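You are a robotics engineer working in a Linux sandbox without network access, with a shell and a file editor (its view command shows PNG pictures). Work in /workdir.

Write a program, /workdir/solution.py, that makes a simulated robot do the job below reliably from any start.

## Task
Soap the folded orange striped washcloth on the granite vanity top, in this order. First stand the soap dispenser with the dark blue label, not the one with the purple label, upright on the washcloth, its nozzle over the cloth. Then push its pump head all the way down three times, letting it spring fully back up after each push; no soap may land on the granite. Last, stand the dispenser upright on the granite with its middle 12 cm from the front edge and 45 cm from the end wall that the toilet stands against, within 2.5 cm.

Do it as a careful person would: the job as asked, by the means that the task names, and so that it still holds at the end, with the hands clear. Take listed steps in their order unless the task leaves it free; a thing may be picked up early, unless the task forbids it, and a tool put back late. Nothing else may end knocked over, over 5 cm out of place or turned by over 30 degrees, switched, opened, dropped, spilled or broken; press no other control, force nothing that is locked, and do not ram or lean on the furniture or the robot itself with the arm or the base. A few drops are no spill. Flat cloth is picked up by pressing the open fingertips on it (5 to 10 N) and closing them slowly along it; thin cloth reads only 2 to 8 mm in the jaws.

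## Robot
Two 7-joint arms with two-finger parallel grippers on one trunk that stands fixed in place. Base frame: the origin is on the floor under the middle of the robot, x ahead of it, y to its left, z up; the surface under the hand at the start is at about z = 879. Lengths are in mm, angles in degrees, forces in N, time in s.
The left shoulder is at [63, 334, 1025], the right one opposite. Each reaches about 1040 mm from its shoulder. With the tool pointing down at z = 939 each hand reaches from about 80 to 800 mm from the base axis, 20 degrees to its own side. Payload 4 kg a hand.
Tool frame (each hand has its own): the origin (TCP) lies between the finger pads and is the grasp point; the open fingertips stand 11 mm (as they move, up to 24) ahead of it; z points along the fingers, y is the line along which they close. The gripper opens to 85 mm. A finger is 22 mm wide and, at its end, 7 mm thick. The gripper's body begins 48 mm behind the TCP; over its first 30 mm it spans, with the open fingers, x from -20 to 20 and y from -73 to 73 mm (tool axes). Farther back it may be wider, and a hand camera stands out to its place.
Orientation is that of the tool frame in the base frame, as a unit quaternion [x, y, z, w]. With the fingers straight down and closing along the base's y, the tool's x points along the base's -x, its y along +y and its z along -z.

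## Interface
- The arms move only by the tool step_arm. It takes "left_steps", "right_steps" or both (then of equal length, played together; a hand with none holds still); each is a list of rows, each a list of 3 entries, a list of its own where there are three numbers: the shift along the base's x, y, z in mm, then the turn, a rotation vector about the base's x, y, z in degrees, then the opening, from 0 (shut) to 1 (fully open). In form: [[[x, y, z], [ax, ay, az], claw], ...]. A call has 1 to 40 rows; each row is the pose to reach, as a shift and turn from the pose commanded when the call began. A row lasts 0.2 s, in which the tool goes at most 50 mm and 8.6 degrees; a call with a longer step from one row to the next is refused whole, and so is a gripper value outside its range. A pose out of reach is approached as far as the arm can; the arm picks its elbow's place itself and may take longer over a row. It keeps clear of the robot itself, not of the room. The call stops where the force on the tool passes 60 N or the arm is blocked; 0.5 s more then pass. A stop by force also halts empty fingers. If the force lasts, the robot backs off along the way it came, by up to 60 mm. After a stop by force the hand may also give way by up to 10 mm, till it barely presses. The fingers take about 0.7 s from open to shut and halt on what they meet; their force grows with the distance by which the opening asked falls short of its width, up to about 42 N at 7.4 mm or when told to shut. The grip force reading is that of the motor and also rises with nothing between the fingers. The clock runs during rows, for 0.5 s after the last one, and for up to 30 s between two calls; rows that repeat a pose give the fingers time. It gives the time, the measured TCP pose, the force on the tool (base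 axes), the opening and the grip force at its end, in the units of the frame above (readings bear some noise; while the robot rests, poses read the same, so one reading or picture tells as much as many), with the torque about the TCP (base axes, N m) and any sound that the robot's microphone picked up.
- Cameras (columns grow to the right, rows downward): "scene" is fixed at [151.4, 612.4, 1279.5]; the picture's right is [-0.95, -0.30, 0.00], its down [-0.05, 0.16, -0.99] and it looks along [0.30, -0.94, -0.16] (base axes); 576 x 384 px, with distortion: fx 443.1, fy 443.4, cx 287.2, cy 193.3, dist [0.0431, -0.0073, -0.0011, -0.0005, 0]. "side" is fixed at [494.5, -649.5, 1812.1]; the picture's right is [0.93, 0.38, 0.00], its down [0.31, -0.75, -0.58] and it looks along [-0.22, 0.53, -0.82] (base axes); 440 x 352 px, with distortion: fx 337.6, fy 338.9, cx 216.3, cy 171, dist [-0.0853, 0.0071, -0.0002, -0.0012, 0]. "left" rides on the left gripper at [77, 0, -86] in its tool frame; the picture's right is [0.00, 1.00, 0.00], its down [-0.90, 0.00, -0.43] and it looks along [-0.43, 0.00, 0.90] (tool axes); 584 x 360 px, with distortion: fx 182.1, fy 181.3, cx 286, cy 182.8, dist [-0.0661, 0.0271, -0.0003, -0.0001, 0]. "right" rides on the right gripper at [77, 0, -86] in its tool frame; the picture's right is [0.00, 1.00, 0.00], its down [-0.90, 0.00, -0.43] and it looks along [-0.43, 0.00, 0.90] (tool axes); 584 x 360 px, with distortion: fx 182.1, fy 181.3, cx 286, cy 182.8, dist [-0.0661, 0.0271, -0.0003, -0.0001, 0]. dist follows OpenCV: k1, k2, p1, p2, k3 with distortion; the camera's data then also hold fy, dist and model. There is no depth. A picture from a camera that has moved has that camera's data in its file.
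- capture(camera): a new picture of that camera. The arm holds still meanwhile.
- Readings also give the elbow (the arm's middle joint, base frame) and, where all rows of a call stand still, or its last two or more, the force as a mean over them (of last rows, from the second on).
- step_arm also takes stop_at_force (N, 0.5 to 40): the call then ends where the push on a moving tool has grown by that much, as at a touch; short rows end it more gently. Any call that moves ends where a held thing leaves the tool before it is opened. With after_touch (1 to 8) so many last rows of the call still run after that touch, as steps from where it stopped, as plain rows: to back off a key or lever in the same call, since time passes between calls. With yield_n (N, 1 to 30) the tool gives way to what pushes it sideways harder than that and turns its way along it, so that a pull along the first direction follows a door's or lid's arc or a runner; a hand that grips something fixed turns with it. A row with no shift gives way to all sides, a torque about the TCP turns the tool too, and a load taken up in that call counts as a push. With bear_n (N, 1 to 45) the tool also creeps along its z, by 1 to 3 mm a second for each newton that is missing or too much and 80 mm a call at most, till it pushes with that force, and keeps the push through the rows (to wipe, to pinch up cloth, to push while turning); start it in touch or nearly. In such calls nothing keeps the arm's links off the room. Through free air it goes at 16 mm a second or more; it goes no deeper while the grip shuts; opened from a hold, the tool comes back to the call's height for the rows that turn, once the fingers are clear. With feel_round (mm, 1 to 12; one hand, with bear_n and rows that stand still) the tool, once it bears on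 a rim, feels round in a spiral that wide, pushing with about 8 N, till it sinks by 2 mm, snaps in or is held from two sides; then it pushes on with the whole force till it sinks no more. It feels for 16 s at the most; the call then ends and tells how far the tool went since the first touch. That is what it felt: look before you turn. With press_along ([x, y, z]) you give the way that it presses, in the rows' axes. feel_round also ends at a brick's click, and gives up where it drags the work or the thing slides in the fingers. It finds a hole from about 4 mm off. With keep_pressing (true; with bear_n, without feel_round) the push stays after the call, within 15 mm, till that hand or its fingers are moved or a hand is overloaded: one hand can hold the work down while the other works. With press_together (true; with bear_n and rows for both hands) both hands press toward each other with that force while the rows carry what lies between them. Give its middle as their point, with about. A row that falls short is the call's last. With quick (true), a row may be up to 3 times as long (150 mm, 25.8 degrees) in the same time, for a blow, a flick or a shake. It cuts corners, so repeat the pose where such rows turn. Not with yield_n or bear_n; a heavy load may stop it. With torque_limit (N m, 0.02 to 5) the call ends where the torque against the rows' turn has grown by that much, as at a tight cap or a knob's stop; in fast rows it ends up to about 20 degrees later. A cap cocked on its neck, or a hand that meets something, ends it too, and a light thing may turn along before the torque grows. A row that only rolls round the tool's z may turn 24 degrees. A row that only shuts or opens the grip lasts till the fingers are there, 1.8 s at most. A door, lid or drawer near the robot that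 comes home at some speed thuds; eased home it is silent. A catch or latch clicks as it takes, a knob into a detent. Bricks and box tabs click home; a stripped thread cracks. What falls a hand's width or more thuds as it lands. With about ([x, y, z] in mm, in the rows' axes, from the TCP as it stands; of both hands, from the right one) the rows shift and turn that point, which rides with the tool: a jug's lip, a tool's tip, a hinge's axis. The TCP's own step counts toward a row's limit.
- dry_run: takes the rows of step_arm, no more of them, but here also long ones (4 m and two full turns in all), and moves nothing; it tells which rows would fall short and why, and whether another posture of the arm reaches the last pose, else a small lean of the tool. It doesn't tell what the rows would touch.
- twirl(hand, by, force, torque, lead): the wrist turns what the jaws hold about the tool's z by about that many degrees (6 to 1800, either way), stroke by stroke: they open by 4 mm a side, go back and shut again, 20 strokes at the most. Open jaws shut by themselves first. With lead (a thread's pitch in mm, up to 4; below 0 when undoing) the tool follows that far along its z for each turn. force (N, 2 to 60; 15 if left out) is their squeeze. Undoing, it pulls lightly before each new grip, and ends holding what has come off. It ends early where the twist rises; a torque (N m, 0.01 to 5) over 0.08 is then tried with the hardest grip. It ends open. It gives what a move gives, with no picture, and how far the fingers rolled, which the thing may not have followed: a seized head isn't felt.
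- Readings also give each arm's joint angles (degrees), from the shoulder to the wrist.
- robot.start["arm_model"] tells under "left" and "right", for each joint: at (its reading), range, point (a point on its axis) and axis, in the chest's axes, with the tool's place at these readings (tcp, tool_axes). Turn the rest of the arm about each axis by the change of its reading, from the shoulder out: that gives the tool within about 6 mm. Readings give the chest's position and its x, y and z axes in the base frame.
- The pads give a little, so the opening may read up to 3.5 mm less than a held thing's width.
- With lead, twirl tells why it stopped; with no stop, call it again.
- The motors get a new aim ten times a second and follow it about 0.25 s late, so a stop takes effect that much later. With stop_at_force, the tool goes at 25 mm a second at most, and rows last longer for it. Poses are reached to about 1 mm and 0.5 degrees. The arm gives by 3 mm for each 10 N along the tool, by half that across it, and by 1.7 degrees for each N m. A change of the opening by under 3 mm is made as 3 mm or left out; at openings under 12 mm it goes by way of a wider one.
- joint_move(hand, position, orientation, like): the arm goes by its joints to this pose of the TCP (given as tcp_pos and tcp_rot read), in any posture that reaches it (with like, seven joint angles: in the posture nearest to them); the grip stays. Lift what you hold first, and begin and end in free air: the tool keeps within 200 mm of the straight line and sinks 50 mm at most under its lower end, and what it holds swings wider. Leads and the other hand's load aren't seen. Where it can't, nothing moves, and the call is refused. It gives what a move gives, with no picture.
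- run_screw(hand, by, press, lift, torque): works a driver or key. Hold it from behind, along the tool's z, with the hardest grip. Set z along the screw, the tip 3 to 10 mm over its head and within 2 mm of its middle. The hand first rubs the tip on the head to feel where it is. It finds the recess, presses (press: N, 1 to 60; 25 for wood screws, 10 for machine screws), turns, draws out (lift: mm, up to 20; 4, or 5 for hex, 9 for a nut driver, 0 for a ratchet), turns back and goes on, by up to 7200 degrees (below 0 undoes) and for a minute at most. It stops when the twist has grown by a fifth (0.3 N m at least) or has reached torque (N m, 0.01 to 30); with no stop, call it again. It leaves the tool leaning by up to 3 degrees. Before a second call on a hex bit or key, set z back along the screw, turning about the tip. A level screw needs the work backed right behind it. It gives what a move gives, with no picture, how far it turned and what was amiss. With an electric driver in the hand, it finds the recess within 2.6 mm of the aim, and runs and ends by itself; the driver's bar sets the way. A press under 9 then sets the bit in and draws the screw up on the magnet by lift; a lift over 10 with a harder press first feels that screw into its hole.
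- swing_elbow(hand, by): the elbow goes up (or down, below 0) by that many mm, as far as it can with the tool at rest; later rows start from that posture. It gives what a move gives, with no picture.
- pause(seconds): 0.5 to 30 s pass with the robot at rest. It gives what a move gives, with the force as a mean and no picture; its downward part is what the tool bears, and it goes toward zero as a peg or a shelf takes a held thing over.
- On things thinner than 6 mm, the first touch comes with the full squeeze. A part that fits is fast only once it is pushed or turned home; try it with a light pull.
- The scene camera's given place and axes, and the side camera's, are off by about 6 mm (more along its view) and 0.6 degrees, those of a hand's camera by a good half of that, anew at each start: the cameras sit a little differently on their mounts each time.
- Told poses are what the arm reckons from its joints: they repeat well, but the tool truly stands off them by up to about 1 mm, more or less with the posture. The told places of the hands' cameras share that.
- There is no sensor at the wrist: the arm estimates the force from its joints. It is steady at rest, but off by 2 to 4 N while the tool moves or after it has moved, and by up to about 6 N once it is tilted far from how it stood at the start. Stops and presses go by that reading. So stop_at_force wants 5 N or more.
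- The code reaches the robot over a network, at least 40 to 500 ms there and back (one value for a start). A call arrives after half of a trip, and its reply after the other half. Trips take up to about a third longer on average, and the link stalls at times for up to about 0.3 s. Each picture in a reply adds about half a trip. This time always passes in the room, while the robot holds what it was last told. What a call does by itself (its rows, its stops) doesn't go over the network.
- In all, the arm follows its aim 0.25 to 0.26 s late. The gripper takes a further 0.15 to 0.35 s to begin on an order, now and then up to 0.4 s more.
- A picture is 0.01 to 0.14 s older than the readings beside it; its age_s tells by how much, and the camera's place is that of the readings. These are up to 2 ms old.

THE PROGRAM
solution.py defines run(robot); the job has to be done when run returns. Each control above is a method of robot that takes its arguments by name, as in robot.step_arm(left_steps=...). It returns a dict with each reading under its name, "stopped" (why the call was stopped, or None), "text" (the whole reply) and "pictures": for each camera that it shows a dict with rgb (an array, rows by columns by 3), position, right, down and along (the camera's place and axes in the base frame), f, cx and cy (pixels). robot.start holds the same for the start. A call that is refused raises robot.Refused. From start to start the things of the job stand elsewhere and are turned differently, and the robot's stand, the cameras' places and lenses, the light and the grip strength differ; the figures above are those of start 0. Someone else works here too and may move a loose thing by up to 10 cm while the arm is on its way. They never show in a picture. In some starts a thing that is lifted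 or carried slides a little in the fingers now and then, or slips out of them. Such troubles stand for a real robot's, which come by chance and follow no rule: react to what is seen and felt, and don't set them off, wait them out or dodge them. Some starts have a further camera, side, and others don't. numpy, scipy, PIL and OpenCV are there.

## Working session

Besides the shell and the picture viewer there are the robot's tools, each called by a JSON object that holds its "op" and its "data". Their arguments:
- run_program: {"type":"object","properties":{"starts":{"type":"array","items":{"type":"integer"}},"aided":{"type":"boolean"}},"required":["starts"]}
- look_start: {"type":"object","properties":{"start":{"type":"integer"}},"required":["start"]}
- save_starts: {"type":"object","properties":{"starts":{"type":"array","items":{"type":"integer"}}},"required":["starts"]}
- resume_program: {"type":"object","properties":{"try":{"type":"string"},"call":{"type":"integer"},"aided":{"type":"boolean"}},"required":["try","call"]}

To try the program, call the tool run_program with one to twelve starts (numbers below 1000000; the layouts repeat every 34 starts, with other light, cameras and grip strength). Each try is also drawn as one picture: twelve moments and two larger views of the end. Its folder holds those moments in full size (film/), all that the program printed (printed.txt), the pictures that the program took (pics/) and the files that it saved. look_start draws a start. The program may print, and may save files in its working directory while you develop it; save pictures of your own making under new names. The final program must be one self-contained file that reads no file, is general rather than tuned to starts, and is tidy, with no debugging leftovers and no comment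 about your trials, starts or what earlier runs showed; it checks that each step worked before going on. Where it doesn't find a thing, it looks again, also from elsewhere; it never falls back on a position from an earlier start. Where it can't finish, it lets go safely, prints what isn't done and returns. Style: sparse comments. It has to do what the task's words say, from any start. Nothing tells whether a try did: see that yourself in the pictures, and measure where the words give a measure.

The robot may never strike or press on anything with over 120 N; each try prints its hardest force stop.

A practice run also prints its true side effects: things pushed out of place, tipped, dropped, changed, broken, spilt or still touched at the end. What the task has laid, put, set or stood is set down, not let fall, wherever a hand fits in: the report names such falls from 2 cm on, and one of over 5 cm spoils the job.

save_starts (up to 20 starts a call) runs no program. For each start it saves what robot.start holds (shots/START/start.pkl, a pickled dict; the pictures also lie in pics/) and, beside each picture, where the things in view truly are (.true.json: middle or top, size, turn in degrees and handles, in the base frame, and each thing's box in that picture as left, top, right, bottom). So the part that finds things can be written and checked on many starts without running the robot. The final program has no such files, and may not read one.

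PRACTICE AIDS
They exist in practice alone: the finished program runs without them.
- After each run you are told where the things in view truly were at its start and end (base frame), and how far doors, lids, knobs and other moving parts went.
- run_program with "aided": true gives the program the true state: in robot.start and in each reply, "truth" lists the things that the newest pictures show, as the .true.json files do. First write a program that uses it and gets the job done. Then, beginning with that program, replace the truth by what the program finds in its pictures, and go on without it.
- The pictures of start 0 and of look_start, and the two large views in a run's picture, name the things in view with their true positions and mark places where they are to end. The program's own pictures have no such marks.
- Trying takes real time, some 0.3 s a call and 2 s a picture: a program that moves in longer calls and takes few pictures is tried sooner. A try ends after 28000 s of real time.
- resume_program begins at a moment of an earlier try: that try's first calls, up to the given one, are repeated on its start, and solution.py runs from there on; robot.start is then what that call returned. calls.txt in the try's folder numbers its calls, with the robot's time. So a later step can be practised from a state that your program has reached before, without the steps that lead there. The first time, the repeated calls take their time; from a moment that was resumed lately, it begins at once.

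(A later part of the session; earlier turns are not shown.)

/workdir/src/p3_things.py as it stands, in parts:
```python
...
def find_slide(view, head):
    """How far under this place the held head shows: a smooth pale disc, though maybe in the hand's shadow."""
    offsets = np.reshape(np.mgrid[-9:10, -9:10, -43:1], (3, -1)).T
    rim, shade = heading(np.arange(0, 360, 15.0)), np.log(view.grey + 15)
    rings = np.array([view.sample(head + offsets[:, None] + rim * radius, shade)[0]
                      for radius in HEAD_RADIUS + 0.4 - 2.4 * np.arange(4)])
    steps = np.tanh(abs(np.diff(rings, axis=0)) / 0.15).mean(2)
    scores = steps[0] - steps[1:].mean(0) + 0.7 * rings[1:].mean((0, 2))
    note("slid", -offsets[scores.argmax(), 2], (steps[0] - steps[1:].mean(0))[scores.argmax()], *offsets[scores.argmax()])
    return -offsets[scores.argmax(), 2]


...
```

```bash
cd /workdir && cat src/p0_head.py src/p1_view.py src/p2_counter.py
```

```text
"""Soap the washcloth: stand the blue dispenser on it, pump three times, stand it at its place.

Lengths are in mm, angles in degrees, forces in N. A heading is an angle about the base's z.
"""
import contextlib
import itertools
from dataclasses import dataclass

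import cv2
import numpy as np
from scipy import ndimage, optimize, spatial
from scipy.spatial.transform import Rotation

UP = np.array([0.0, 0.0, 1.0])
HANDS = ("left", "right")

# What the task asks.
PUSHES = 3
GOAL_FROM_EDGE, GOAL_FROM_WALL = 120, 450

# Sizes of the things; the dispenser's heights count from its foot.
TOP_GUESS, TOP_DEPTH, EDGE_ROUNDING, SPLASH_THICKNESS = 879.0, 500, 4, 22
CLOTH_SIDE, CLOTH_HEIGHT, CLOTH_GIVE = 185, 18, 9
SOAP_HEIGHT, LABEL_HEIGHT, COLLAR_HEIGHT, HEAD_HEIGHT, OTHER_HEAD_HEIGHT = 22, 85, 155, 198, 170
BODY_LONG, BODY_SHORT, HEAD_RADIUS, NOZZLE_REACH, PUMP_STROKE = 40, 25, 14, 48, 13

# How the hands work; heights count from the top.
LOOK_HEIGHT, TRAVEL_HEIGHT, CARRY_HEIGHT, CARRY_STAGE = 360, 280, 44, 40
GRASP_OPENING, STANDOFF, FAR_SLIDE, PUSH_STEP, PUSH_FORCE = 50, 90, 15, 7, 44


class Trouble(Exception):
    """A step could not be done or did not check out."""


def heading(angle):
    a = np.radians(angle)
    return np.stack([np.cos(a), np.sin(a), np.zeros_like(a)], -1)


def bearing(vector):
    return np.degrees(np.arctan2(vector[1], vector[0]))


def level_distance(first, second):
    return np.linalg.norm((first - second)[..., :2], axis=-1)


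def wrap(angle):
    return (angle + 180) % 360 - 180


def tool_axes(azimuth, tilt):
    """Fingers leaning by tilt towards azimuth, closing level, the camera on the upper side."""
    along = heading(azimuth) * np.sin(np.radians(tilt)) - UP * np.cos(np.radians(tilt))
    closing = heading(azimuth - 90)
    return np.column_stack([np.cross(closing, along), closing, along])


def gripper_boxes(opening):
    """The gripper as boxes (low corner, high corner) in its tool frame."""
    gap = opening / 2
    ahead = 13 * (1 - (opening / 85) ** 2)
    boxes = [((-38, -45, -310), (38, 45, -90)), ((-20, -45, -90), (20, 45, -48))]
    finger = [((-11, gap, ahead - 27), (11, gap + 9, ahead + 11)),
              ((-18, gap, -60), (18, gap + 31, ahead - 25)),
              ((-18, 30, -95), (18, 63 + gap / 4, -50))]
    for low, high in finger:
        boxes += [(low, high), ((low[0], -high[1], low[2]), (high[0], -low[1], high[2]))]
    return np.array(boxes, float)


def grid(origin, across, along, first, second):
    return origin + np.asarray(first)[:, None, None] * across + np.asarray(second)[None, :, None] * along


class View:
    """One picture of a hand camera, with the camera's place and what the gripper hides."""

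    def __init__(self, picture, hand, tcp, axes, opening):
        self.hand = hand
        self.rgb = np.asarray(picture["rgb"], np.uint8)
        self.grey = self.rgb.mean(2, np.float32)
        self.focal = np.array([picture["f"], picture.get("fy", picture["f"])])
        self.centre = np.array([picture["cx"], picture["cy"]])
        self.dist = np.array(picture.get("dist", np.zeros(5)), float)
        self.told = np.array(picture["position"], float), np.array([picture[k] for k in ("right", "down", "along")])
        self.position, self.axes = self.told
        hidden = np.zeros(self.grey.shape, np.uint8)
        for box in gripper_boxes(opening)[1:]:
            corners = np.array(list(itertools.product(*box.T))) @ axes.T + tcp
            local = (corners - self.position) @ self.axes.T
            pixels = local[:, :2] / np.maximum(local[:, 2:], 5) * self.focal + self.centre
            cv2.fillConvexPoly(hidden, cv2.convexHull(pixels.astype(np.int32)), 1)
        self.open = 1 - cv2.dilate(hidden, np.ones((19, 19), np.uint8)).astype(np.float32)

    def correct(self, error, granite, trust):
        """Apply the mount's error, and rate each pixel's colour against the granite's."""
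        self.position, self.axes = self.mounted(error)
        self.trust = trust
        red, green, blue = np.moveaxis(self.rgb / granite.astype(np.float32), 2, 0)
        total = red + green + blue + 0.15
        self.lit = self.open * (self.rgb.min(2) < 246)
        self.pale = np.minimum(np.minimum(red, green), blue)
        self.dark = np.clip((0.6 - self.pale) / 0.15, 0, 1)
        self.blue = np.clip(((blue - np.maximum(red, green)) / total - 0.04) / 0.08, 0, 1) * self.lit
        warm = (red - blue - abs(2 * green - red - blue) / 2) / total
        self.orange = np.clip((warm - 0.02) / 0.025, 0, 1) * (red > 0.7) * self.lit

    def mounted(self, error):
        """The camera's place and axes, given its mount's error (shift, then turn, in its own axes)."""
        position, axes = self.told
        return position + error[:3] @ axes, Rotation.from_rotvec(error[3:], degrees=True).as_matrix() @ axes

    def project(self, points):
        local = (np.asarray(points, float) - self.position) @ self.axes.T
        depth = np.maximum(local[..., 2], 1e-3)
        x, y = np.clip(local[..., 0] / depth, -3, 3), np.clip(local[..., 1] / depth, -3, 3)
        k1, k2, p1, p2, k3 = self.dist
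        r2 = x * x + y * y
        radial = np.where(r2 < 4.5, 1 + r2 * (k1 + r2 * (k2 + r2 * k3)), 3)
        bent = np.stack([x * radial + 2 * p1 * x * y + p2 * (r2 + 2 * x * x),
                         y * radial + 2 * p2 * x * y + p1 * (r2 + 2 * y * y)], -1)
        return (bent * self.focal + self.centre).astype(np.float32)

    def sample(self, points, *images):
        """What the images hold where a 2-D array of points appears; zero outside the picture."""
        pixels = self.project(points)
        return [cv2.remap(image, pixels, None, cv2.INTER_LINEAR) for image in images]


def blur(image, sigma):
    return cv2.GaussianBlur(image, (0, 0), sigma)


def speckle(view, points, step):
    """The granite's pattern as the view shows it on a grid of points, and where it shows any."""
    grey, shown = view.sample(points, view.grey, view.open)
    shown = (shown > 0.99).astype(np.float32)
    fine, coarse = (blur(grey * shown, s / step) / (blur(shown, s / step) + 1e-3) for s in (2.5, 9))
    return (fine - coarse) / (coarse + 20) * shown, shown


def agreement(first, second, sigma):
    """Local correlation of two patterns; blank areas count as none."""
    return blur(first * second, sigma) / np.sqrt((blur(first ** 2, sigma) + 5e-5) * (blur(second ** 2, sigma) + 5e-5))


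def match_patches(first, second, size=32, reach=9):
    """Rows, columns and shifts of the patches of one pattern that are found again in the other."""
    (a, a_shown), (b, b_shown) = first, second
    whole = cv2.erode(a_shown * b_shown, np.ones((size + 8, size + 8), np.uint8))
    half, found = size // 2, []
    margin = half + reach
    for i, j in itertools.product(range(margin, a.shape[0] - margin, 24), range(margin, a.shape[1] - margin, 24)):
        patch = a[i - half:i + half, j - half:j + half]
        if not whole[i, j] or np.median(abs(patch)) < 0.002:
            continue
        score = cv2.matchTemplate(b[i - margin:i + margin, j - margin:j + margin], patch, cv2.TM_CCOEFF_NORMED)
        k, m = np.unravel_index(score.argmax(), score.shape)
        if score[k, m] < 0.65 or not (0 < k < 2 * reach and 0 < m < 2 * reach):
            continue
        lines = np.array([score[k - 1:k + 2, m], score[k, m - 1:m + 2]])
        bend = 2 * lines[:, 1] - lines[:, 0] - lines[:, 2]
        if bend.min() > 0.02:
            found.append([i, j, *(np.array([k, m]) - reach + (lines[:, 2] - lines[:, 0]) / (2 * bend))])
    return np.reshape(found, (-1, 4))


def work_plane(height, step):
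    return grid(UP * height, heading(0), heading(90), np.arange(100, 1400, step), np.arange(-900, 800, step))


def calibrate(views, top):
    """The mount errors of both cameras and the top's height that make the views agree on the granite."""
    step = 2.5
    plane = work_plane(top, step)
    origin = plane[0, 0]
    patterns = [speckle(view, plane, step) for view in views]
    pairs = []
    for i, j in itertools.combinations(range(len(views)), 2):
        found = match_patches(patterns[i], patterns[j])
        rays = []
        for view, cells in ((views[i], found[:, :2]), (views[j], found[:, :2] + found[:, 2:])):
            rays.append((origin + np.pad(cells * step, ((0, 0), (0, 1))) - view.position) @ view.axes.T)
        pairs.append((i, j, *rays))
    if sum(len(pair[2]) for pair in pairs) < 20:
        return None

    def misfit(x):
        poses = [view.mounted(x[:6] if view.hand == "left" else x[6:12]) for view in views]

        def land(k, rays):
            position, axes = poses[k]
            world = rays @ axes
            return position[:2] + world[:, :2] * (x[12] - position[2]) / world[:, 2:]

        gaps = np.concatenate([land(i, a) - land(j, b) for i, j, a, b in pairs])
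        gaps /= (1 + (gaps ** 2).sum(1, keepdims=True) / 2) ** 0.45
        return np.concatenate([gaps.ravel() * 10 / np.sqrt(len(gaps)), x[:12] / np.tile([3, 3, 3, 0.4, 0.4, 0.4], 2), [(x[12] - top) / 5]])

    x = optimize.least_squares(misfit, np.append(np.zeros(12), top)).x
    return {"left": x[:6], "right": x[6:12]}, x[12]


def granite_seen(views, points, step):
    """For each view, how well its pattern at these points is borne out by a view from another place."""
    patterns = [speckle(view, points, step)[0] for view in views]
    seen = np.zeros((len(views), *points.shape[:2]), np.float32)
    for i, j in itertools.combinations(range(len(views)), 2):
        if np.linalg.norm(views[i].position - views[j].position) > 100:
            seen[[i, j]] = np.maximum(seen[[i, j]], agreement(patterns[i], patterns[j], 8 / step))
    return seen


def exposures(views, top):
    """For each hand's camera: the granite's mean colour, and the share of it that is not burnt out."""
    plane = work_plane(top, 4)
    pixels = {hand: [np.full((20, 3), 190.0)] for hand in HANDS}
    for view, seen in zip(views, granite_seen(views, plane, 4)):
        rgb, = view.sample(plane, view.rgb)
        pixels[view.hand].append(rgb[ndimage.minimum_filter(seen, 7) > 0.5])
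    pixels = {hand: np.concatenate(found) for hand, found in pixels.items()}
    return {hand: (rgb[rgb.max(1) < 250].mean(0), (rgb.min(1) < 246).mean()) for hand, rgb in pixels.items()}


@dataclass
class Counter:
    """The vanity top: a point of its front edge and the heading from there to the mirror."""
    origin: np.ndarray
    angle: float

    @property
    def inward(self):
        return heading(self.angle)

    @property
    def leftward(self):
        return heading(self.angle + 90)

    def point(self, inward, leftward, height=0):
        return self.origin + inward * self.inward + leftward * self.leftward + height * UP

    def measure(self, points):
        return (points - self.origin) @ np.column_stack([self.inward, self.leftward, UP])

    def plane(self, height, step):
        return grid(self.point(0, 0, height), self.inward, self.leftward,
                    np.arange(0, TOP_DEPTH, step), np.arange(-1000, 1000, step))


def guess_front(views, top):
    """The longest straight step from dark to light that has granite behind it."""
    step = 4
    plane = work_plane(top, step)
    slope, count = 0, 0
    for view in views:
        grey, shown = view.sample(plane, view.grey, view.open)
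        shown = ndimage.minimum_filter(shown, 9) > 0.99
        slope = slope + np.clip(np.gradient(blur(np.log(grey + 20), 1.5)), -0.08, 0.08) * shown
        count = count + shown
    slope = np.moveaxis(slope / np.maximum(count, 2), 0, -1)
    granite = blur((granite_seen(views, plane, step).max(0) > 0.7).astype(np.float32), 3)
    cells = np.argwhere(np.linalg.norm(slope, axis=2) > 0.02)
    slope, points = slope[tuple(cells.T)], plane[tuple(cells.T)]
    best = (0, 0, 0)
    for angle in np.arange(-75, 75.5, 0.5):
        normal = heading(angle)
        behind = ndimage.map_coordinates(granite, (cells + normal[:2] * 45 / step).T, order=0)
        votes = np.bincount(((points @ normal + 1000) / step).astype(int), slope @ normal[:2] * behind)
        votes = ndimage.uniform_filter1d(votes, 3)
        best = max(best, (votes.max(), angle, (votes.argmax() + 0.5) * step - 1000))
    return Counter(heading(best[1]) * best[2] + UP * top, best[1]) if best[0] > 2 else None


def refine_front(views, counter):
    """Fit the front edge in the views from above it; from farther out the slab's face shows too."""
    across, along = np.arange(-35.0, 36), np.arange(-1200.0, 1200, 4)
    strip = grid(counter.origin, counter.inward, counter.leftward, across, along)
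    found = []
    for view in views:
        grey, shown = view.sample(strip, view.grey, view.open)
        rise = ndimage.gaussian_filter1d(np.log(grey + 20).reshape(len(across), -1, 10).mean(2), 2, axis=0, order=1)
        inward, leftward, height = counter.measure(view.position)
        for k in np.flatnonzero((shown.reshape(len(across), -1, 10).min((0, 2)) > 0.99) & (rise.max(0) > 0.02)):
            place = along[10 * k + 5]
            doubt = 1 + np.hypot(place - leftward, height) / 300 + max(0, -inward) / 25
            found.append([place, across[rise[:, k].argmax()], doubt])
    if len(found) < 10:
        return None
    place, offset, doubt = np.transpose(found)
    line = optimize.least_squares(lambda x: (x[0] + x[1] * place / 1000 - offset) / doubt,
                                  [np.median(offset), 0], loss="cauchy").x
    return Counter(counter.point(line[0] - EDGE_ROUNDING, 0), counter.angle - np.degrees(line[1] / 1000))


def find_end_wall(views, counter, start):
    """The end wall's place along the edge, to the right of start, from the granite splash that lines it.

    The top's pattern ends at the splash, and the face's pattern agrees between views in its upright plane.
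    """
    places, depths = start - np.arange(0, 1100, 4), np.arange(20, TOP_DEPTH - 60, 3)
    seen = granite_seen(views, grid(counter.origin, counter.leftward, counter.inward, places, depths), 4)
    ends = np.convolve((seen.max(0) > 0.7).mean(1), np.repeat([-1 / 20, 1 / 20], 20), "same")
    positions = [view.position for view in views]
    apart = spatial.distance.cdist(positions, positions) > 100
    scores = np.zeros(len(places))
    for k in np.flatnonzero(ends > 0.25):
        face = grid(counter.point(0, places[k]), UP, counter.inward, np.arange(16, 90, 3), depths)
        patterns = np.array([np.tanh(speckle(view, face, 3)[0] / 0.04) for view in views])
        columns = (patterns * np.tensordot(apart, patterns, 1)).sum(0).mean(0)
        scores[k] = np.percentile(ndimage.uniform_filter1d(columns, 15), 35)
    note("wall", scores.max(), ends[scores.argmax()], places[scores.argmax()])
    if scores.max() < 0.25:
        return None
    peak = (scores > 0.75 * scores.max()) & (abs(places - places[scores.argmax()]) < 30)
    return places[peak].mean() - SPLASH_THICKNESS
```

```bash
cd /workdir && cat src/p4_arms.py src/p5_plan.py
```

```text
class Arms:
    """The robot's controls and its latest readings."""

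    def __init__(self, robot):
        self.robot = robot
        self.now = dict(robot.start)
        self.asked = {hand: min(self.opening(hand), 85) for hand in HANDS}
        chest, axes = np.array(self.now["chest position"]), np.array(self.now["chest axes"])
        model = self.now["arm_model"]
        self.shoulder = {hand: chest + model[hand]["point"][1] @ axes for hand in HANDS}
        joints = np.array([*model["left"]["point"][1::2], model["left"]["tcp"]])
        self.upper_arm, self.forearm, self.hand_length = np.linalg.norm(np.diff(joints, axis=0), axis=1)

    def position(self, hand):
        return np.array(self.now[hand + "_tcp_pos"], float)

    def axes(self, hand):
        return Rotation.from_quat(self.now[hand + "_tcp_rot"]).as_matrix()

    def opening(self, hand):
        return self.now[hand + "_opening"]

    def push(self, hand):
        return self.now[hand + "_force"][2]

    def holds(self, hand):
        return self.asked[hand] == 0 and self.opening(hand) > 6

    def view(self, hand, picture=None):
        picture = picture or self.robot.capture(camera=hand)["pictures"][hand]
        return View(picture, hand, self.position(hand), self.axes(hand), self.opening(hand))

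    def strain(self, hand, position, axes):
        """How awkward a pose is with the elbow up: 0 when easy, over 1 when out of reach."""
        span = position - self.hand_length * axes[:, 2] - self.shoulder[hand]
        length, longest = np.linalg.norm(span), self.upper_arm + self.forearm
        inner = (self.upper_arm ** 2 + length ** 2 - self.forearm ** 2) / (2 * self.upper_arm * length)
        lean = np.arccos(span[2] / length) - np.arccos(min(inner, 1))
        forearm = span - self.upper_arm * (heading(bearing(span)) * np.sin(lean) + UP * np.cos(lean))
        bend = np.degrees(np.arccos(np.clip(forearm @ axes[:, 2] / self.forearm, -1, 1)))
        return max(0, (length - longest + 70) / 55, (330 - length) / 65, (-np.degrees(lean) - 10) / 30, (bend - 95) / 17)

    def rows(self, hand, shifts, turns):
        return {hand + "_steps": [[list(map(float, shift)), list(map(float, turn)), self.asked[hand] / 85]
                                  for shift, turn in zip(shifts, turns)]}

    def change(self, hand, position, axes):
        turn = Rotation.from_matrix(axes @ self.axes(hand).T).as_rotvec(degrees=True)
        return position - self.position(hand), turn

    def reaches(self, hand, poses):
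        shifts, turns = zip(*(self.change(hand, *pose) for pose in poses))
        return "would fall short" not in self.robot.dry_run(**self.rows(hand, shifts, turns))["text"]

    def play(self, hand, shifts, turns=None, **options):
        """Run rows, which count from the pose last commanded; tells why they were stopped, if so."""
        turns = np.zeros_like(shifts) if turns is None else turns
        self.now.update(self.robot.step_arm(**self.rows(hand, shifts, turns), **options))
        return self.now["stopped"]

    def move(self, hand, position, axes=None, pace=45):
        """Go straight through free air, easing in and out; pace is the longest row."""
        shift, turn = self.change(hand, position, self.axes(hand) if axes is None else axes)
        count = int(min(40, 1 + 1.5 * max(np.linalg.norm(shift) / pace, np.linalg.norm(turn) / 8 * 45 / max(pace, 25))))
        share = np.arange(1, count + 1)[:, None] / count
        share = share ** 2 * (3 - 2 * share)
        stopped = self.play(hand, share * shift, share * turn)
        if stopped or np.linalg.norm(self.position(hand) - position) > 8:
            raise Trouble(f"the {hand} hand did not get where it was sent ({stopped or 'out of reach'})")

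    def pause(self, seconds):
        self.now.update(self.robot.pause(seconds=seconds))

    def set_opening(self, hand, opening):
        if opening != self.asked[hand]:
            self.asked[hand] = opening
            self.play(hand, np.zeros((1, 3)))

    def turn_over(self, hand, height):
        """Bring the hand before its shoulder with the camera on top, where the wrist has room to turn."""
        for ahead in (390, 340, 440):
            position = self.shoulder[hand] * [1, 0.85, 0] + [ahead, 0, height]
            orientation = Rotation.from_matrix(tool_axes(-8 * np.sign(position[1]), 30)).as_quat()
            try:
                self.now.update(self.robot.joint_move(hand=hand, position=position.tolist(),
                                                      orientation=orientation.tolist(), like=[0, 0, 0, 70, 0, 80, 0]))
            except self.robot.Refused:
                continue
            if np.linalg.norm(self.position(hand) - position) < 10:
                return
        raise Trouble(f"the {hand} hand could not be turned over")


def other(hand):
    return HANDS[1 - HANDS.index(hand)]


def grasp_pose(foot, azimuth, tilt, back=0):
    """The pose that has the collar between the pads near their tips, or one so far back from it."""
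    axes = tool_axes(azimuth, tilt)
    return foot + UP * COLLAR_HEIGHT - (8 + back) * axes[:, 2], axes


def held_foot(arms, hand):
    """Where the foot of a dispenser is that this hand holds by the collar."""
    return arms.position(hand) + 8 * arms.axes(hand)[:, 2] - UP * COLLAR_HEIGHT


def push_pose(point, azimuth, tilt):
    """The pose in which the lowest part of the shut fingertips is at this point."""
    axes = tool_axes(azimuth, tilt)
    return point - axes @ [-11 * min(tilt / 10, 1), 0, 24], axes


def clearance(points, pose, opening=GRASP_OPENING):
    """The least distance from these points to the gripper, as it comes in along its fingers to this pose."""
    boxes = gripper_boxes(opening)
    boxes[:, 0, 2] -= STANDOFF
    local = ((points - pose[0]) @ pose[1])[:, None]
    return np.linalg.norm(np.maximum(np.maximum(boxes[:, 0] - local, local - boxes[:, 1]), 0), axis=2).min(initial=100)


def rank_grasps(arms, dispenser, goal, obstacles):
    """Ways (hand, azimuth, tilt, azimuth at the goal) to move the dispenser by its collar, best first."""
    foot, ways = dispenser.at(0), []

    def cost(hand, place, azimuth, tilt):
        strain = max(arms.strain(hand, *grasp_pose(place + UP * up, azimuth, tilt, back))
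                     for up, back in ((0, 0), (CARRY_HEIGHT, 0), (0, STANDOFF)))
        if strain > 1:
            return np.inf
        near = obstacles[(level_distance(obstacles, place) < 250) & (obstacles[:, 2] > place[2] + 70)]
        crowding = max(0, 30 - clearance(near, grasp_pose(place, azimuth, tilt)))
        return 25 * strain ** 2 + crowding ** 2 / 10 + 0.3 * abs(wrap(azimuth - bearing(place - arms.shoulder[hand])))

    for hand, tilt in itertools.product(HANDS, range(30, 86, 5)):
        firsts, lasts = (bearing(place - arms.shoulder[hand]) + np.arange(-60, 61, 10) for place in (foot, goal))
        last_costs = np.array([cost(hand, goal, last, tilt) for last in lasts])
        for first in firsts:
            room = min(clearance(dispenser.nozzle_points(), grasp_pose(foot, first, tilt), opening)
                       for opening in (2 * HEAD_RADIUS, GRASP_OPENING))
            costs = last_costs + 0.2 * abs(wrap(lasts - first))
            # Fingers near the level can get caught between collar and nozzle if the dispenser slides.
            lean = 0.7 * abs(tilt - 40) + 3 * max(0, tilt - 55)
            total = cost(hand, foot, first, tilt) + costs.min() + lean + 3 * max(0, 12 - room)
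            if room > 6 and np.isfinite(total):
                ways.append((total, hand, first, tilt, lasts[costs.argmin()]))
    return [way[1:] for way in sorted(ways)]


def way_out(dispenser, end, obstacles):
    """Where to take the dispenser first, unturned: narrow end first, as thin things beside it may not show."""
    start = dispenser.at(0)
    if level_distance(obstacles, start).min() > 130:
        return start
    squeeze = np.column_stack([heading(dispenser.nozzle), heading(dispenser.nozzle + 90) * BODY_SHORT / BODY_LONG])
    angles = np.arange(0, 360, 5.0)
    exits = start + 80 * heading(angles)
    gaps = spatial.cKDTree(obstacles @ squeeze).query(np.linspace(start, exits, 10) @ squeeze)[0] - BODY_SHORT
    crowding = (np.maximum(0, 18 - gaps) ** 2).mean(0)
    return exits[(level_distance(exits, end) + 5 * crowding + 600 * np.cos(np.radians(angles - dispenser.nozzle)) ** 2).argmin()]


def detour(counter, start, end, obstacles):
    """The corner of a short way over the top that keeps the dispenser's body off the obstacles."""
    tree = spatial.cKDTree(obstacles[:, :2])
    offsets = np.arange(-200, 201, 20)
    corners = grid((start + end) / 2, counter.inward, counter.leftward, offsets, offsets).reshape(-1, 3)
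    inward = counter.measure(corners)[:, 0]
    corners = corners[(inward > 2 * BODY_LONG) & (inward < TOP_DEPTH - BODY_LONG)]
    costs = 0.05 * level_distance(corners, (start + end) / 2)
    for tip in (start, end):
        gaps = tree.query(np.linspace(tip, corners, 25)[..., :2])[0] - BODY_LONG
        costs = costs + level_distance(corners, tip) * (1 + (np.maximum(0, 35 - gaps) ** 2).mean(0) / 100)
    return corners[costs.argmin()]


def rank_vantages(arms, counter, hand, targets):
    """High poses from which this hand's camera sees the targets, out of the other arm's way, best first."""
    middle, poses = np.mean(targets, 0), []
    busy = np.concatenate([np.linspace(arms.shoulder[other(hand)], target, 12) for target in targets])
    for distance, direction in itertools.product(range(250, 701, 50), range(-105, 106, 15)):
        spot = (middle - distance * heading(direction)) * [1, 1, 0] + UP * (counter.origin[2] + LOOK_HEIGHT)
        natural = bearing(spot - arms.shoulder[hand])
        azimuth = natural + np.clip(wrap(direction - natural), -60, 60)
        aside = wrap(direction - azimuth)
        tilt = np.clip(np.degrees(np.arctan2(distance * np.cos(np.radians(aside)), LOOK_HEIGHT)) + 5, 35, 60)
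        pose = spot, tool_axes(azimuth, tilt)
        strain = arms.strain(hand, *pose)
        own_side = (spot - middle)[1] * arms.shoulder[hand][1] > 0
        if (own_side and abs(spot[1]) < 450 and counter.measure(spot)[0] < 300 and strain < 0.7
                and level_distance(busy, spot).min() > 270):
            poses.append((distance + 3 * abs(aside) + 100 * strain, len(poses), pose))
    return [pose for *_, pose in sorted(poses)]
```

```bash
cd /workdir && cat src/p6_job.py
```

```text
class Job:
    def __init__(self, robot):
        self.arms = Arms(robot)
        self.views = [self.arms.view(hand, robot.start["pictures"][hand]) for hand in HANDS]
        self.top, self.cameras = TOP_GUESS, None
        self.counter = self.cloth = self.goal = self.dispenser = self.obstacles = None
        self.width, self.slid, self.pushes = 0, 0, 0
        self.to_do = ["stand the dispenser on the cloth", "push the pump three times", "stand it at its place"]

    # Looking

    def snap(self, *hands):
        views = [self.arms.view(hand) for hand in hands or HANDS]
        for view in views if self.cameras else ():
            view.correct(*self.cameras[view.hand])
        return views

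    def travel(self, hand, position, axes):
        """Take an empty hand to a pose, over the heads of the things on the top."""
        here, height = self.arms.position(hand), self.top + TRAVEL_HEIGHT
        turn = np.linalg.norm(self.arms.change(hand, position, axes)[1])
        if level_distance(here, position) > 20 or turn > 12:
            if here[2] < height - 5:
                self.arms.move(hand, here + UP * (height - here[2]))
            if position[2] < height - 5:
                self.arms.move(hand, position + UP * (height - position[2]), axes)
        self.arms.move(hand, position, axes)

    def go_to_first(self, hand, poses):
        for pose in poses[:8]:
            if self.arms.reaches(hand, [pose]):
                self.travel(hand, *pose)
                return

    def watch(self, hand, *targets, skip=0):
        self.go_to_first(hand, rank_vantages(self.arms, self.counter, hand, targets)[skip:])

    def map_top(self):
        """Calibrate the cameras on all the views so far and fit the front edge; tells if that worked."""
        for view in self.views:
            view.position, view.axes = view.told
        calibration = calibrate(self.views, self.top)
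        if calibration is None:
            return False
        errors, self.top = calibration
        for view in self.views:
            view.position, view.axes = view.mounted(errors[view.hand])
        self.cameras = {hand: (errors[hand], *exposure) for hand, exposure in exposures(self.views, self.top).items()}
        for view in self.views:
            view.correct(*self.cameras[view.hand])
        counter = guess_front(self.views, self.top)
        self.counter = counter and refine_front(self.views, counter)
        return self.counter is not None

    def find_things(self):
        """Turn the hands over and find the top, the cloth and the blue soap, looking round if need be."""
        for hand in HANDS:
            self.arms.turn_over(hand, self.top + LOOK_HEIGHT + 10)
            self.arms.set_opening(hand, GRASP_OPENING)
        homes = {hand: self.arms.position(hand) for hand in HANDS}
        for azimuth, tilt in ((0, 0), (0, 55), (-40, 45), (40, 45)):
            for hand in HANDS if tilt else ():
                self.go_to_first(hand, [(homes[hand] + 80 * heading(0), tool_axes(azimuth, tilt))])
            self.views += self.snap()
            if self.map_top():
                self.cloth, soap = find_cloth(self.views, self.counter), find_soap(self.views, self.counter)
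                if self.cloth is not None and len(soap):
                    return soap[0]
        raise Trouble("the granite top, the cloth or the blue dispenser was not found")

    def look_for_wall(self):
        """Work along the front edge to the right till the end wall has been seen from near enough."""
        start = place = self.counter.measure(self.cloth)[1]
        for inward in (60, 130, 60, 130):
            spot = self.counter.point(inward, place, LOOK_HEIGHT)
            azimuth = bearing(spot - self.arms.shoulder["right"])
            azimuth += np.clip(wrap(self.counter.angle - 60 - azimuth), -30, 30)
            poses = [(spot - back * heading(azimuth), tool_axes(azimuth, tilt))
                     for back in (0, 60, 120, 180) for tilt in (30, 40, 50, 60)]
            self.go_to_first("right", [pose for pose in poses if self.arms.strain("right", *pose) < 0.9])
            self.views += self.snap("right")
            wall = find_end_wall(self.views, self.counter, start)
            if wall is not None and place - wall < GOAL_FROM_WALL + 50:
                return
            place = place - 150 if wall is None else wall + GOAL_FROM_WALL

    def survey(self):
        soap = self.find_things()
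        self.look_for_wall()
        for hand in HANDS:
            self.watch(hand, soap)
        self.views += self.snap()
        wall = find_end_wall(self.views, self.counter, self.counter.measure(self.cloth)[1]) if self.map_top() else None
        if wall is None:
            raise Trouble("the front edge or the end wall was not found")
        self.goal = self.counter.point(GOAL_FROM_EDGE, wall + GOAL_FROM_WALL)
        views = self.views
        self.locate(soap)
        self.obstacles = find_obstacles(views, self.counter, self.dispenser)

    def track_cloth(self, views):
        """Fit the cloth in the views that were taken since it last moved, and keep those."""
        cloth = find_cloth(views, self.counter, last_seen=self.cloth)
        if cloth is not None:
            self.views = self.views[:14] + views if cloth is self.cloth else views
            pooled_fit = find_cloth(self.views, self.counter)
            self.cloth = cloth if pooled_fit is None else pooled_fit

    def locate(self, near):
        """Find the dispenser and the cloth in fresh pictures; tells whether a hand had to move for it."""
        views = []
        for attempt in range(4):
            for hand in HANDS if attempt else ():
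                self.watch(hand, near, skip=3 * (attempt - 1))
            views += self.snap()
            self.track_cloth(views[-2:])
            dispenser = find_dispenser(views, self.counter, self.cloth, self.dispenser)
            if dispenser is not None:
                self.dispenser = dispenser
                return attempt > 0
        raise Trouble("the blue dispenser was not seen standing")

    def still_there(self):
        """A look from right above, where the hand's shadow may dim the head."""
        views = self.snap()
        (_, here), (_, around) = (fit_head(views, self.counter, self.dispenser.head, reach, 0) for reach in (6, 100))
        note("still", here, around)
        return here > max(0.15, 0.4 * around)

    # Moving the dispenser

    def choose_grasp(self, goal, skip):
        foot, up = self.dispenser.at(0), UP * CARRY_HEIGHT
        ways = rank_grasps(self.arms, self.dispenser, goal, self.obstacles)
        for hand, first, tilt, last in (ways[skip:] + ways)[:12]:
            self.watch(other(hand), foot, goal)
            if self.arms.reaches(hand, [grasp_pose(foot + 2 * up, first, tilt, STANDOFF), grasp_pose(foot, first, tilt),
                                        grasp_pose(foot + up, first, tilt), grasp_pose(goal + up, last, tilt),
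                                        grasp_pose(goal, last, tilt), grasp_pose(goal, last, tilt, STANDOFF)]):
                return hand, first, tilt, last
        raise Trouble("no hand reaches both the dispenser and its place")

    def pick(self, hand, azimuth, tilt):
        """Shut the fingers on the collar, after a last look from close by; tells whether they hold it."""
        arms, planned = self.arms, self.dispenser
        self.travel(hand, *grasp_pose(planned.at(0), azimuth, tilt, STANDOFF))
        arms.set_opening(hand, GRASP_OPENING)
        looked_round = self.locate(planned.at(0))
        seen = self.dispenser
        if looked_round or level_distance(seen.head, planned.head) > 15 or abs(wrap(seen.nozzle - planned.nozzle)) > 12:
            return False
        arms.move(hand, *grasp_pose(seen.at(0), azimuth, tilt), pace=20)
        arms.set_opening(hand, 0)
        self.width, self.slid = arms.opening(hand), 0
        if abs(self.width - 2 * HEAD_RADIUS) < 5:
            return True
        self.let_go(hand)
        self.locate(seen.at(0))
        return False

    def grips_firmly(self, hand):
        return self.arms.holds(hand) and self.arms.opening(hand) > self.width - 1.3

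    def check_hold(self, hand):
        """See how far the dispenser has slid down; a failing hold is borne only over the cloth's edge."""
        foot = held_foot(self.arms, hand)
        over_edge = abs(level_distance(foot, self.cloth) - 0.6 * CLOTH_SIDE) < BODY_LONG + 10
        if not (self.grips_firmly(hand) or self.arms.holds(hand) and over_edge):
            raise Trouble("the dispenser slipped in the fingers")
        self.slid = max(self.slid - 4, find_slide(self.snap(hand)[0], foot + UP * HEAD_HEIGHT))

    def carry(self, hand, foot, azimuth, tilt):
        """Take the held dispenser to low over this place, in short stages that make up for any slide."""
        here, turn = held_foot(self.arms, hand), wrap(azimuth - 90 - bearing(self.arms.axes(hand)[:, 1]))
        for left in np.linspace(1, 0, 2 + int(level_distance(here, foot) / CARRY_STAGE))[1:]:
            place = (foot + left * (here - foot)) * [1, 1, 0] + UP * (self.top + CARRY_HEIGHT)
            for _ in range(3):
                before = self.slid
                self.arms.move(hand, *grasp_pose(place + UP * before, azimuth - left * turn, tilt), pace=20)
                self.check_hold(hand)
                if self.slid < before + 6:
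                    break

    def set_down(self, hand):
        """Lower the held dispenser till it bears on what is under it."""
        arms = self.arms
        surface = self.cloth[2] if level_distance(held_foot(arms, hand), self.cloth) < 0.6 * CLOTH_SIDE else self.top
        if self.slid > FAR_SLIDE and self.grips_firmly(hand):
            # It hangs by its head now, so bearing down would work the pump.
            arms.move(hand, arms.position(hand) - UP * (held_foot(arms, hand)[2] - self.slid - surface), pace=4)
            return
        for _ in range(4):
            before = held_foot(arms, hand)[2]
            depths = np.arange(3, max(before - surface, 0) + 16, 3)[:40]
            stopped, height = arms.play(hand, -depths[:, None] * UP, stop_at_force=7), held_foot(arms, hand)[2]
            if not arms.holds(hand) or stopped and (height < surface + self.slid + 5 or height > before - 3):
                return
            if not stopped:
                break
        raise Trouble("the dispenser did not come to stand")

    def let_go(self, hand):
        self.arms.set_opening(hand, GRASP_OPENING)
        self.arms.move(hand, self.arms.position(hand) - STANDOFF * self.arms.axes(hand)[:, 2], pace=25)

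    def transfer(self, onto_cloth, attempt):
        """One go at standing the dispenser on the cloth or at its last place; it ends with a new look."""
        hand, first, tilt, last = self.choose_grasp(self.cloth if onto_cloth else self.goal, skip=3 * (attempt // 2))
        if not self.pick(hand, first, tilt):
            return
        start, goal = self.dispenser.at(0), self.cloth if onto_cloth else self.goal
        clear = way_out(self.dispenser, goal, self.obstacles)
        corner = detour(self.counter, clear, goal, self.obstacles)
        share = level_distance(clear, corner) / (level_distance(clear, corner) + level_distance(corner, goal) + 1)
        passed = []
        try:
            for stop in ((start, first), (clear, first), (corner, first + share * wrap(last - first))):
                self.carry(hand, *stop, tilt)
                passed.append(stop)
            for _ in range(3):
                self.carry(hand, goal, last, tilt)
                if onto_cloth:
                    self.track_cloth(self.snap())
                if not onto_cloth or level_distance(self.cloth, goal) < 12:
                    break
                goal = self.cloth
            self.set_down(hand)
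        except Trouble as trouble:
            print(f"Trying again: {trouble}.")
            with contextlib.suppress(Trouble):
                while passed and self.grips_firmly(hand):
                    self.carry(hand, *passed.pop(), tilt)
            if self.arms.holds(hand):
                self.set_down(hand)
        self.dispenser.nozzle += wrap(bearing(self.arms.axes(hand)[:, 2]) - first)
        place = held_foot(self.arms, hand)
        self.let_go(hand)
        self.locate(place)

    def stands_on_cloth(self):
        tip = self.dispenser.head + NOZZLE_REACH * heading(self.dispenser.nozzle)
        return (level_distance(self.dispenser.head, self.cloth) < 25
                and level_distance(tip, self.cloth) < CLOTH_SIDE / 2 - 15)

    def stands_at_goal(self):
        return level_distance(self.dispenser.head, self.goal) < 10

    def stand(self, onto_cloth):
        stands = self.stands_on_cloth if onto_cloth else self.stands_at_goal
        for attempt in range(8):
            if stands():
                return
            self.transfer(onto_cloth, attempt)
        if not stands():
            raise Trouble("the dispenser could not be stood in its place")

    # Pumping

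    def choose_push(self, worker):
        """The most upright way (hand, azimuth, tilt) to push the head, with the hand at work if it can."""
        head = self.dispenser.head
        for tilt, hand in itertools.product(range(0, 61, 5), (worker, other(worker))):
            azimuth = bearing(head - self.arms.shoulder[hand])
            poses = [push_pose(head + UP * up, azimuth, tilt + 20 * (hand != worker)) for up in (45, -40)]
            if max(self.arms.strain(hand, *pose) for pose in poses) < 0.85 and self.arms.reaches(hand, poses):
                return hand, azimuth, tilt + 20 * (hand != worker)
        raise Trouble("no hand reaches the pump head")

    def stroke(self, hand, azimuth, tilt):
        """Push the head in steps till it is felt on its end stop, and rise clear; tells how far it went."""
        arms = self.arms
        arms.move(hand, *push_pose(self.dispenser.head + 8 * UP, azimuth, tilt), pace=15)
        idle, heights, forces, bottomed = arms.push(hand), [arms.position(hand)[2]], [0], False
        while not bottomed and heights[0] - heights[-1] < (40 if forces[-1] > 3 else 24):
            if PUSH_STEP * (len(heights) - 1) - (heights[0] - heights[-1]) > 30:
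                # A far-stretched arm lags; it only presses harder in one unbroken push.
                rest = float(np.clip(PUSH_FORCE - forces[-1], 5, 40))
                bottomed = bool(arms.play(hand, -UP * np.arange(3, 49, 3)[:, None], stop_at_force=rest))
                break
            if arms.play(hand, -UP * PUSH_STEP * np.array([[0.5], [1], [1], [1]])):
                break
            heights.append(arms.position(hand)[2])
            forces.append(max(forces[-1], arms.push(hand) - idle))
            travel = np.interp(2.5, forces, heights) - heights[-1]
            bottomed = forces[-1] > PUSH_FORCE or travel > PUMP_STROKE and heights[-2] - heights[-1] < 1
        travel = np.interp(2.5, forces, heights) - heights[-1]
        note("stroke", travel, bottomed, np.round(heights[0] - np.array(heights), 1).tolist(), np.round(forces).tolist())
        arms.play(hand, UP * np.linspace(0.1, 1, 10)[:, None] * PUSH_STEP * len(heights))
        arms.move(hand, *push_pose(self.dispenser.head + 45 * UP, azimuth, tilt))
        if travel > 0 and not (bottomed and travel > CLOTH_GIVE):
            raise Trouble("the pump head was not felt to go from its top to its end stop")
        arms.pause(1.5)
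        return bottomed

    def pump(self):
        for _ in range(5):
            self.stand(onto_cloth=True)
            worker = min(HANDS, key=lambda hand: np.linalg.norm(self.arms.position(hand) - self.dispenser.head))
            hand, azimuth, tilt = self.choose_push(worker)
            if hand != worker:
                self.watch(worker, self.cloth)
            self.travel(hand, *push_pose(self.dispenser.head + 45 * UP, azimuth, tilt))
            self.arms.set_opening(hand, 0)
            while self.still_there() and self.stroke(hand, azimuth, tilt):
                self.pushes += 1
                if self.pushes == PUSHES:
                    return
            self.watch(hand, self.cloth)
            self.locate(self.cloth)
        raise Trouble("the pump head was not met where it was seen")

    def withdraw(self):
        """Set down what a hand still holds, and raise both hands clear."""
        for hand in HANDS:
            try:
                if self.arms.holds(hand):
                    self.set_down(hand)
                    self.let_go(hand)
                here = self.arms.position(hand)
                if here[2] < self.top + TRAVEL_HEIGHT:
                    self.arms.move(hand, here + UP * (self.top + TRAVEL_HEIGHT + 20 - here[2]))
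            except (Trouble, self.arms.robot.Refused) as trouble:
                print(f"The {hand} hand stays where it is: {trouble}.")

    def do(self):
        self.survey()
        for step in (lambda: self.stand(onto_cloth=True), self.pump, lambda: self.stand(onto_cloth=False)):
            step()
            del self.to_do[0]


def run(robot):
    job = Job(robot)
    try:
        job.do()
    except (Trouble, robot.Refused) as trouble:
        print(f"Stopped: {trouble}. Not done: {'; '.join(job.to_do)}.")
    else:
        print("Done: the cloth is soaped and the dispenser stands at its place.")
    job.withdraw()
```

```bash
cd /workdir && cat dev/hooks.py dev/t20.py dev/lib.py; ls runs | tail -40
```

```text
# ---- development hooks ----
import pickle as _pickle, traceback as _tb, time as _time
_L = []
_S = dict(truth={}, rel=None, t=0, events=[], views=[], errs=[])
def note(*a):
    _L.append('   ' + ' '.join(f'{x:.2f}' if isinstance(x, (float, np.floating)) else str(x) for x in a))
def _event(s):
    _S['events'].append(f"t={_S['t']:.0f} {s}"); _L.append('!! ' + s)
class _Proxy:
    def __init__(self, robot):
        self._r = robot; self.start = robot.start; self.Refused = robot.Refused; self._see(robot.start); self.n = 0; self.last = robot.start
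    def _see(self, r, hand=None):
        for t in r.get('truth') or []:
            n = t['name']; old = _S['truth'].get(n); _S['truth'][n] = t
            if old is None or 'centre' not in t or 'clip' in n or n == 'blue soap pump': continue
            d = np.array(t['centre']) - old['centre']
            if n == 'blue soap bottle':
                held = [h for h in HANDS if self.last[h + '_grip_force'] > 10 and 5 < self.last[h + '_opening'] < 60]
                if held and hand:
                    p = np.array(self.last[held[0] + '_tcp_pos']); R = Rotation.from_quat(self.last[held[0] + '_tcp_rot']).as_matrix()
                    az = bearing(R[:, 1]) + 90; c = t['centre'] - p
                    rel = np.array([c @ heading(az), c @ heading(az + 90), c[2], wrap(t['yaw'] - az), t['tilt']])
                    if _S['rel'] is not None and abs(rel - _S['rel']).max() > 2.5: _event(f'slide {np.round(rel - _S["rel"], 0).tolist()}')
                    if _S['rel'] is None: note('rel', *rel)
                    _S['rel'] = rel; continue
                if held: continue
                if _S['rel'] is not None: _S['rel'] = None; note('released', t['centre'], t['yaw'], t['tilt']); continue
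            if np.linalg.norm(d[:2]) > 3.5 or abs(d[2]) > 11: _event(f"moved {n} {d.tolist()} yaw {old.get('yaw')}>{t.get('yaw')} tilt {t.get('tilt')}")
    def __getattr__(self, name):
        def call(**k):
            try: r = getattr(self._r, name)(**k)
            except self.Refused as e: _event(f'refused {name} {e}'); raise
            self.n += 1
            hand = k.get('hand') or k.get('camera') or ('left' if 'left_steps' in k else 'right')
            if name == 'capture': _L.append(f'{self.n} capture {hand}')
            elif name == 'dry_run':
                if 'would fall short' in r['text']: _L.append(f'{self.n} dry {hand} ' + r['text'][:300].replace('\n', ' '))
            else:
                self.last = r; _S['t'] = r['time_s']
                _L.append(f"{self.n} {name} {hand} t={r['time_s']} p={r[hand + '_tcp_pos']} F={r[hand + '_force']} o={r[hand + '_opening']}/{r[hand + '_grip_force']} q={np.round(r[hand + '_joint angles']).astype(int).tolist()} {(r['stopped'] or '')[30:70]}")
                for t in r.get('truth') or []:
                    if t['name'] == 'blue soap pump' and (t['now'] > 0.2 or _S.get('down')):
                        _L[-1] += f" PUMP {t['now']}"; _S['down'] = t['now'] > 0.2
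                        _S.setdefault('pump', []).append((t['now'], r[hand + '_force'][2]))
                extra = [x for x in r['text'].split('\n') if x and not x.startswith(('left_', 'right_', 'chest', 'time_s')) and 'as much as was asked' not in x and 'joints allow' not in x]
                if extra: _event(str(extra)[:260])
            self._see(r, None if name == 'capture' else hand)
            return r
        return call
_view0 = Arms.view
def _view(self, hand, picture=None):
    picture = picture or self.robot.capture(camera=hand)['pictures'][hand]
    _S['views'].append(dict(picture, hand=hand, tcp=self.now[hand + '_tcp_pos'], rot=self.now[hand + '_tcp_rot'], opening=self.opening(hand), truth=dict(_S['truth']), t=_S['t']))
    return _view0(self, hand, picture)
Arms.view = _view
def _wrap(cls, name, after=None):
    f = getattr(cls, name)
    def g(self, *a, **k):
        _L.append(f'> {name} {[np.round(x).tolist() if isinstance(x, (np.ndarray, float)) else x for x in a]} {k or ""}')
        r = f(self, *a, **k)
        if after: after(self, r)
        return r
    setattr(cls, name, g)
def _true_goal():
    V = _S['truth'].get('vanity top')
    return V and np.array(V['top']) - 40 * heading(V['yaw'] - 180.) + 30 * heading(V['yaw'] - 90.)
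def _located(job, r):
    T = _S['truth']; p = T.get('blue soap pump'); b = T.get('blue soap bottle')
    if r: _event('had to look again')
    if p and b:
        e = job.dispenser.head - p['handles'][0] + [0, 0, 3]; n = wrap(job.dispenser.nozzle - b['yaw'] + 90); c = (job.cloth - T['orange washcloth']['centre'])[:2]
        note('ERR head', *e, 'nozzle', n, 'cloth', *c); _S['errs'].append([np.linalg.norm(e[:2]), abs(e[2]), abs(n), np.linalg.norm(c)])
_wrap(Job, 'locate', _located)
def _still(job, r):
    a, b = map(float, [x for x in _L if x.startswith('   still')][-1].split()[1:]); _S.setdefault('still', []).append([a, a / b])
    if not r: _event('not still there')
    else: _located(job, False)
_wrap(Job, 'still_there', _still)
def _held(job, r):
    a = [float(x) for x in _L[-1].split()[1:]]; hand = [h for h in HANDS if job.arms.holds(h)][0]
    true = held_foot(job.arms, hand)[2] + 82 - _S['truth']['blue soap bottle']['centre'][2] if 'blue soap bottle' in _S['truth'] else a[0]
    _L[-1] += f' true {true:.1f}'; _S.setdefault('held', []).append([a[1], -abs(a[0] - max(true, 0))])
_wrap(Job, 'check_hold', _held)
_wrap(Job, 'choose_grasp', lambda j, r: (note('grasp', *r), _S.setdefault('plans', []).append(f'{r[0][0]}{r[1]:.0f}/{r[2]}/{r[3]:.0f}')))
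_wrap(Job, 'choose_push', lambda j, r: (note('push', *r), _S.__setitem__('push', f'{r[0][0]}{r[1]:.0f}/{r[2]}')))
_wrap(Job, 'map_top', lambda j, r: note('top', j.top, j.cameras and {h: (np.round(c[0], 2).tolist(), c[1].astype(int).tolist(), round(c[2], 2)) for h, c in j.cameras.items()}, j.counter))
for _n in ('pick', 'carry', 'set_down', 'let_go', 'stroke', 'watch', 'look_for_wall', 'withdraw'): _wrap(Job, _n)
_init0 = Job.__init__
def _init(self, robot): _init0(self, robot); _S['job'] = self
Job.__init__ = _init
_run0 = run
def run(robot):
    t0 = _time.process_time()
    try: _run0(_Proxy(robot))
    except Exception: print(_tb.format_exc()[-900:])
    job = _S['job']; g = _true_goal()
    s = f"plans {_S.get('plans')} {_S.get('push')} cpu {_time.process_time() - t0:.0f} mem {__import__('resource').getrusage(0).ru_maxrss // 1000} trust {job.cameras and [round(float(c[2]), 2) for c in job.cameras.values()]}"
    if g is not None and job.goal is not None and _S['errs']:
        s += f" goal {np.round(job.goal - g).astype(int).tolist()} end {np.round(_S['truth']['blue soap bottle']['centre'] - g)[:2].tolist()} maxerr {np.round(np.max(_S['errs'], 0), 1).tolist()}"
    P = np.array(_S.get('pump', [(0, 0)])); mid = P[(P[:, 0] > 5) & (P[:, 0] < 12.5)]
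    s += f" bottoms {int(((P[1:, 0] > 12.8) & (P[:-1, 0] <= 12.8)).sum())} at {np.median(mid[:, 1] / (mid[:, 0] + 3) * 16) if len(mid) else 0:.0f}N max {P[:, 1].max():.0f}N still {np.round(np.min(_S.get('still', [[0, 0]]), 0), 1).tolist()} held {np.round(np.min(_S.get('held', [[0, 0]]), 0), 1).tolist()}"
    print(s); print('\n'.join(_S['events'][:14]))
    open('log.txt', 'w').write('\n'.join(_L) + '\n')
    _pickle.dump(dict(views=_S['views'], truth=_S['truth'], obstacles=job.obstacles, goal=job.goal, cloth=job.cloth, cameras=job.cameras, top=job.top, counter=job.counter and (job.counter.origin, job.counter.angle)), open('views.pkl', 'wb'))
exec(open('/workdir/dev/lib.py').read())
out={}
for r in sorted(glob.glob('runs/01[789]_*/views.pkl')+glob.glob('runs/02[2-7]_*/views.pkl')):
    r=r[:-10]; d=loadrun(r)
    for i,v in enumerate(d['views']):
        if 25.5<v['opening']<30: 
            R=Rotation.from_quat(v['rot']).as_matrix(); e=np.array(v['tcp'])+8*R[:,2]+UP*43
            t=e[2]-truehead(v)[2]; out.setdefault(r,[]).append((find_slide(d['V'][i],e),t))
for r,o in out.items():
    o=np.array(o); E=o[:,0]-o[:,1].clip(0,43); print(r,len(o),E.min().round(),E.max().round(),o[abs(E)>9].round().tolist())
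import glob,pickle,time,sys
for f in sorted(glob.glob('/workdir/src/p*.py')): exec(compile(open(f).read(),f,'exec'))
NOTES=[]
def note(*a): NOTES.append(a)
def load(path):
    d=pickle.load(open(path,'rb'))
    d['V']=[View(v,v['hand'],np.array(v['tcp']),Rotation.from_quat(v['rot']).as_matrix(),v['opening']) for v in d['views']]
    return d
def sheet(ims,n,name='a'):
    ims=[np.clip(i,0,255).astype(np.uint8) for i in ims]
    ims=[np.dstack([i]*3) if i.ndim==2 else i for i in ims]
    while len(ims)%n: ims.append(ims[0]*0)
    cv2.imwrite(f'/workdir/pics/{name}.png',np.vstack([np.hstack(ims[i:i+n]) for i in range(0,len(ims),n)])[:,:,::-1])
np.set_printoptions(precision=2,suppress=True,linewidth=170)
def loadrun(path):
    d=load(path+'/views.pkl')
    for v in d['V']: v.correct(*d['cameras'][v.hand])
    if d['counter']: d['C']=Counter(*d['counter'])
    return d
def truehead(raw): 
    return np.array(raw['truth']['blue soap pump']['handles'][0])-[0,0,3]

def plot(curves,name='a',w=1100,h=130):
    ims=[]
    for x,y,*lab in curves:
        im=np.full((h,w,3),255,np.uint8); lo,hi=min(y.min(),0),y.max()
        pts=np.column_stack([(x-x.min())/np.ptp(x)*(w-1),(h-5)-(y-lo)/(hi-lo+1e-9)*(h-10)]).astype(np.int32)
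        cv2.polylines(im,[pts],False,(0,0,200),1); cv2.putText(im,f'{lab} max {hi:.2f} at {x[y.argmax()]:.0f}',(300,15),0,0.5,(0,0,0)); im[-1]=0
        ims.append(im)
    sheet(ims,1,name)
015_start71
015_start72
015_start73
015_start74
015_start75
016_start71
017_start105
017_start72
017_start76
017_start77
017_start78
017_start79
017_start80
017_start81
018_start139
018_start78
018_start80
018_start82
018_start83
018_start84
019_start102
019_start103
019_start104
019_start106
019_start107
019_start108
019_start173
019_start207
019_start85
019_start86
019_start87
019_start88
020_start207
021_start207
022_start103
023_start207
024_start207
025_start207
026_start207
027_start207
```

```bash
cd /workdir && sed -i 's/np.mgrid\[-9:10, -9:10, -43:1\]/np.mgrid[-4:5, -4:5, -43:1]/' src/p3_things.py && time python3 dev/t20.py; df -h /workdir | tail -1; free -m
```

```text
runs/017_start105 1 -1.0 -1.0 []
runs/017_start72 1 0.0 0.0 []
runs/017_start76 1 -0.0 -0.0 []
runs/017_start77 1 0.0 0.0 []
runs/017_start78 1 4.0 4.0 []
runs/017_start79 1 -2.0 -2.0 []
runs/017_start80 1 1.0 1.0 []
runs/017_start81 1 3.0 3.0 []
runs/018_start139 15 -1.0 1.0 []
runs/018_start78 20 0.0 2.0 []
runs/018_start80 24 -1.0 5.0 []
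runs/018_start82 23 1.0 5.0 []
runs/018_start83 24 -1.0 6.0 []
runs/018_start84 23 -0.0 6.0 []
runs/019_start102 18 -0.0 3.0 []
runs/019_start103 20 0.0 3.0 []
runs/019_start104 21 -1.0 2.0 []
runs/019_start107 22 -1.0 2.0 []
runs/019_start207 21 -3.0 1.0 []
runs/019_start86 25 -1.0 5.0 []
runs/022_start103 77 -3.0 4.0 []
runs/023_start207 3 -4.0 -2.0 []
runs/024_start207 3 -3.0 -1.0 []
runs/025_start207 7 -4.0 -1.0 []
runs/026_start207 3 -3.0 -3.0 []
runs/027_start207 16 -40.0 0.0 [[3.0, 46.0]]
/dev/vda        252G  3.7G   78G   5% /
               total        used        free      shared  buff/cache   available
Mem:            3984         433        2722          13        1052        3550
Swap:              0           0           0
real	0m20.813s
user	0m18.789s
sys	0m1.176s
```

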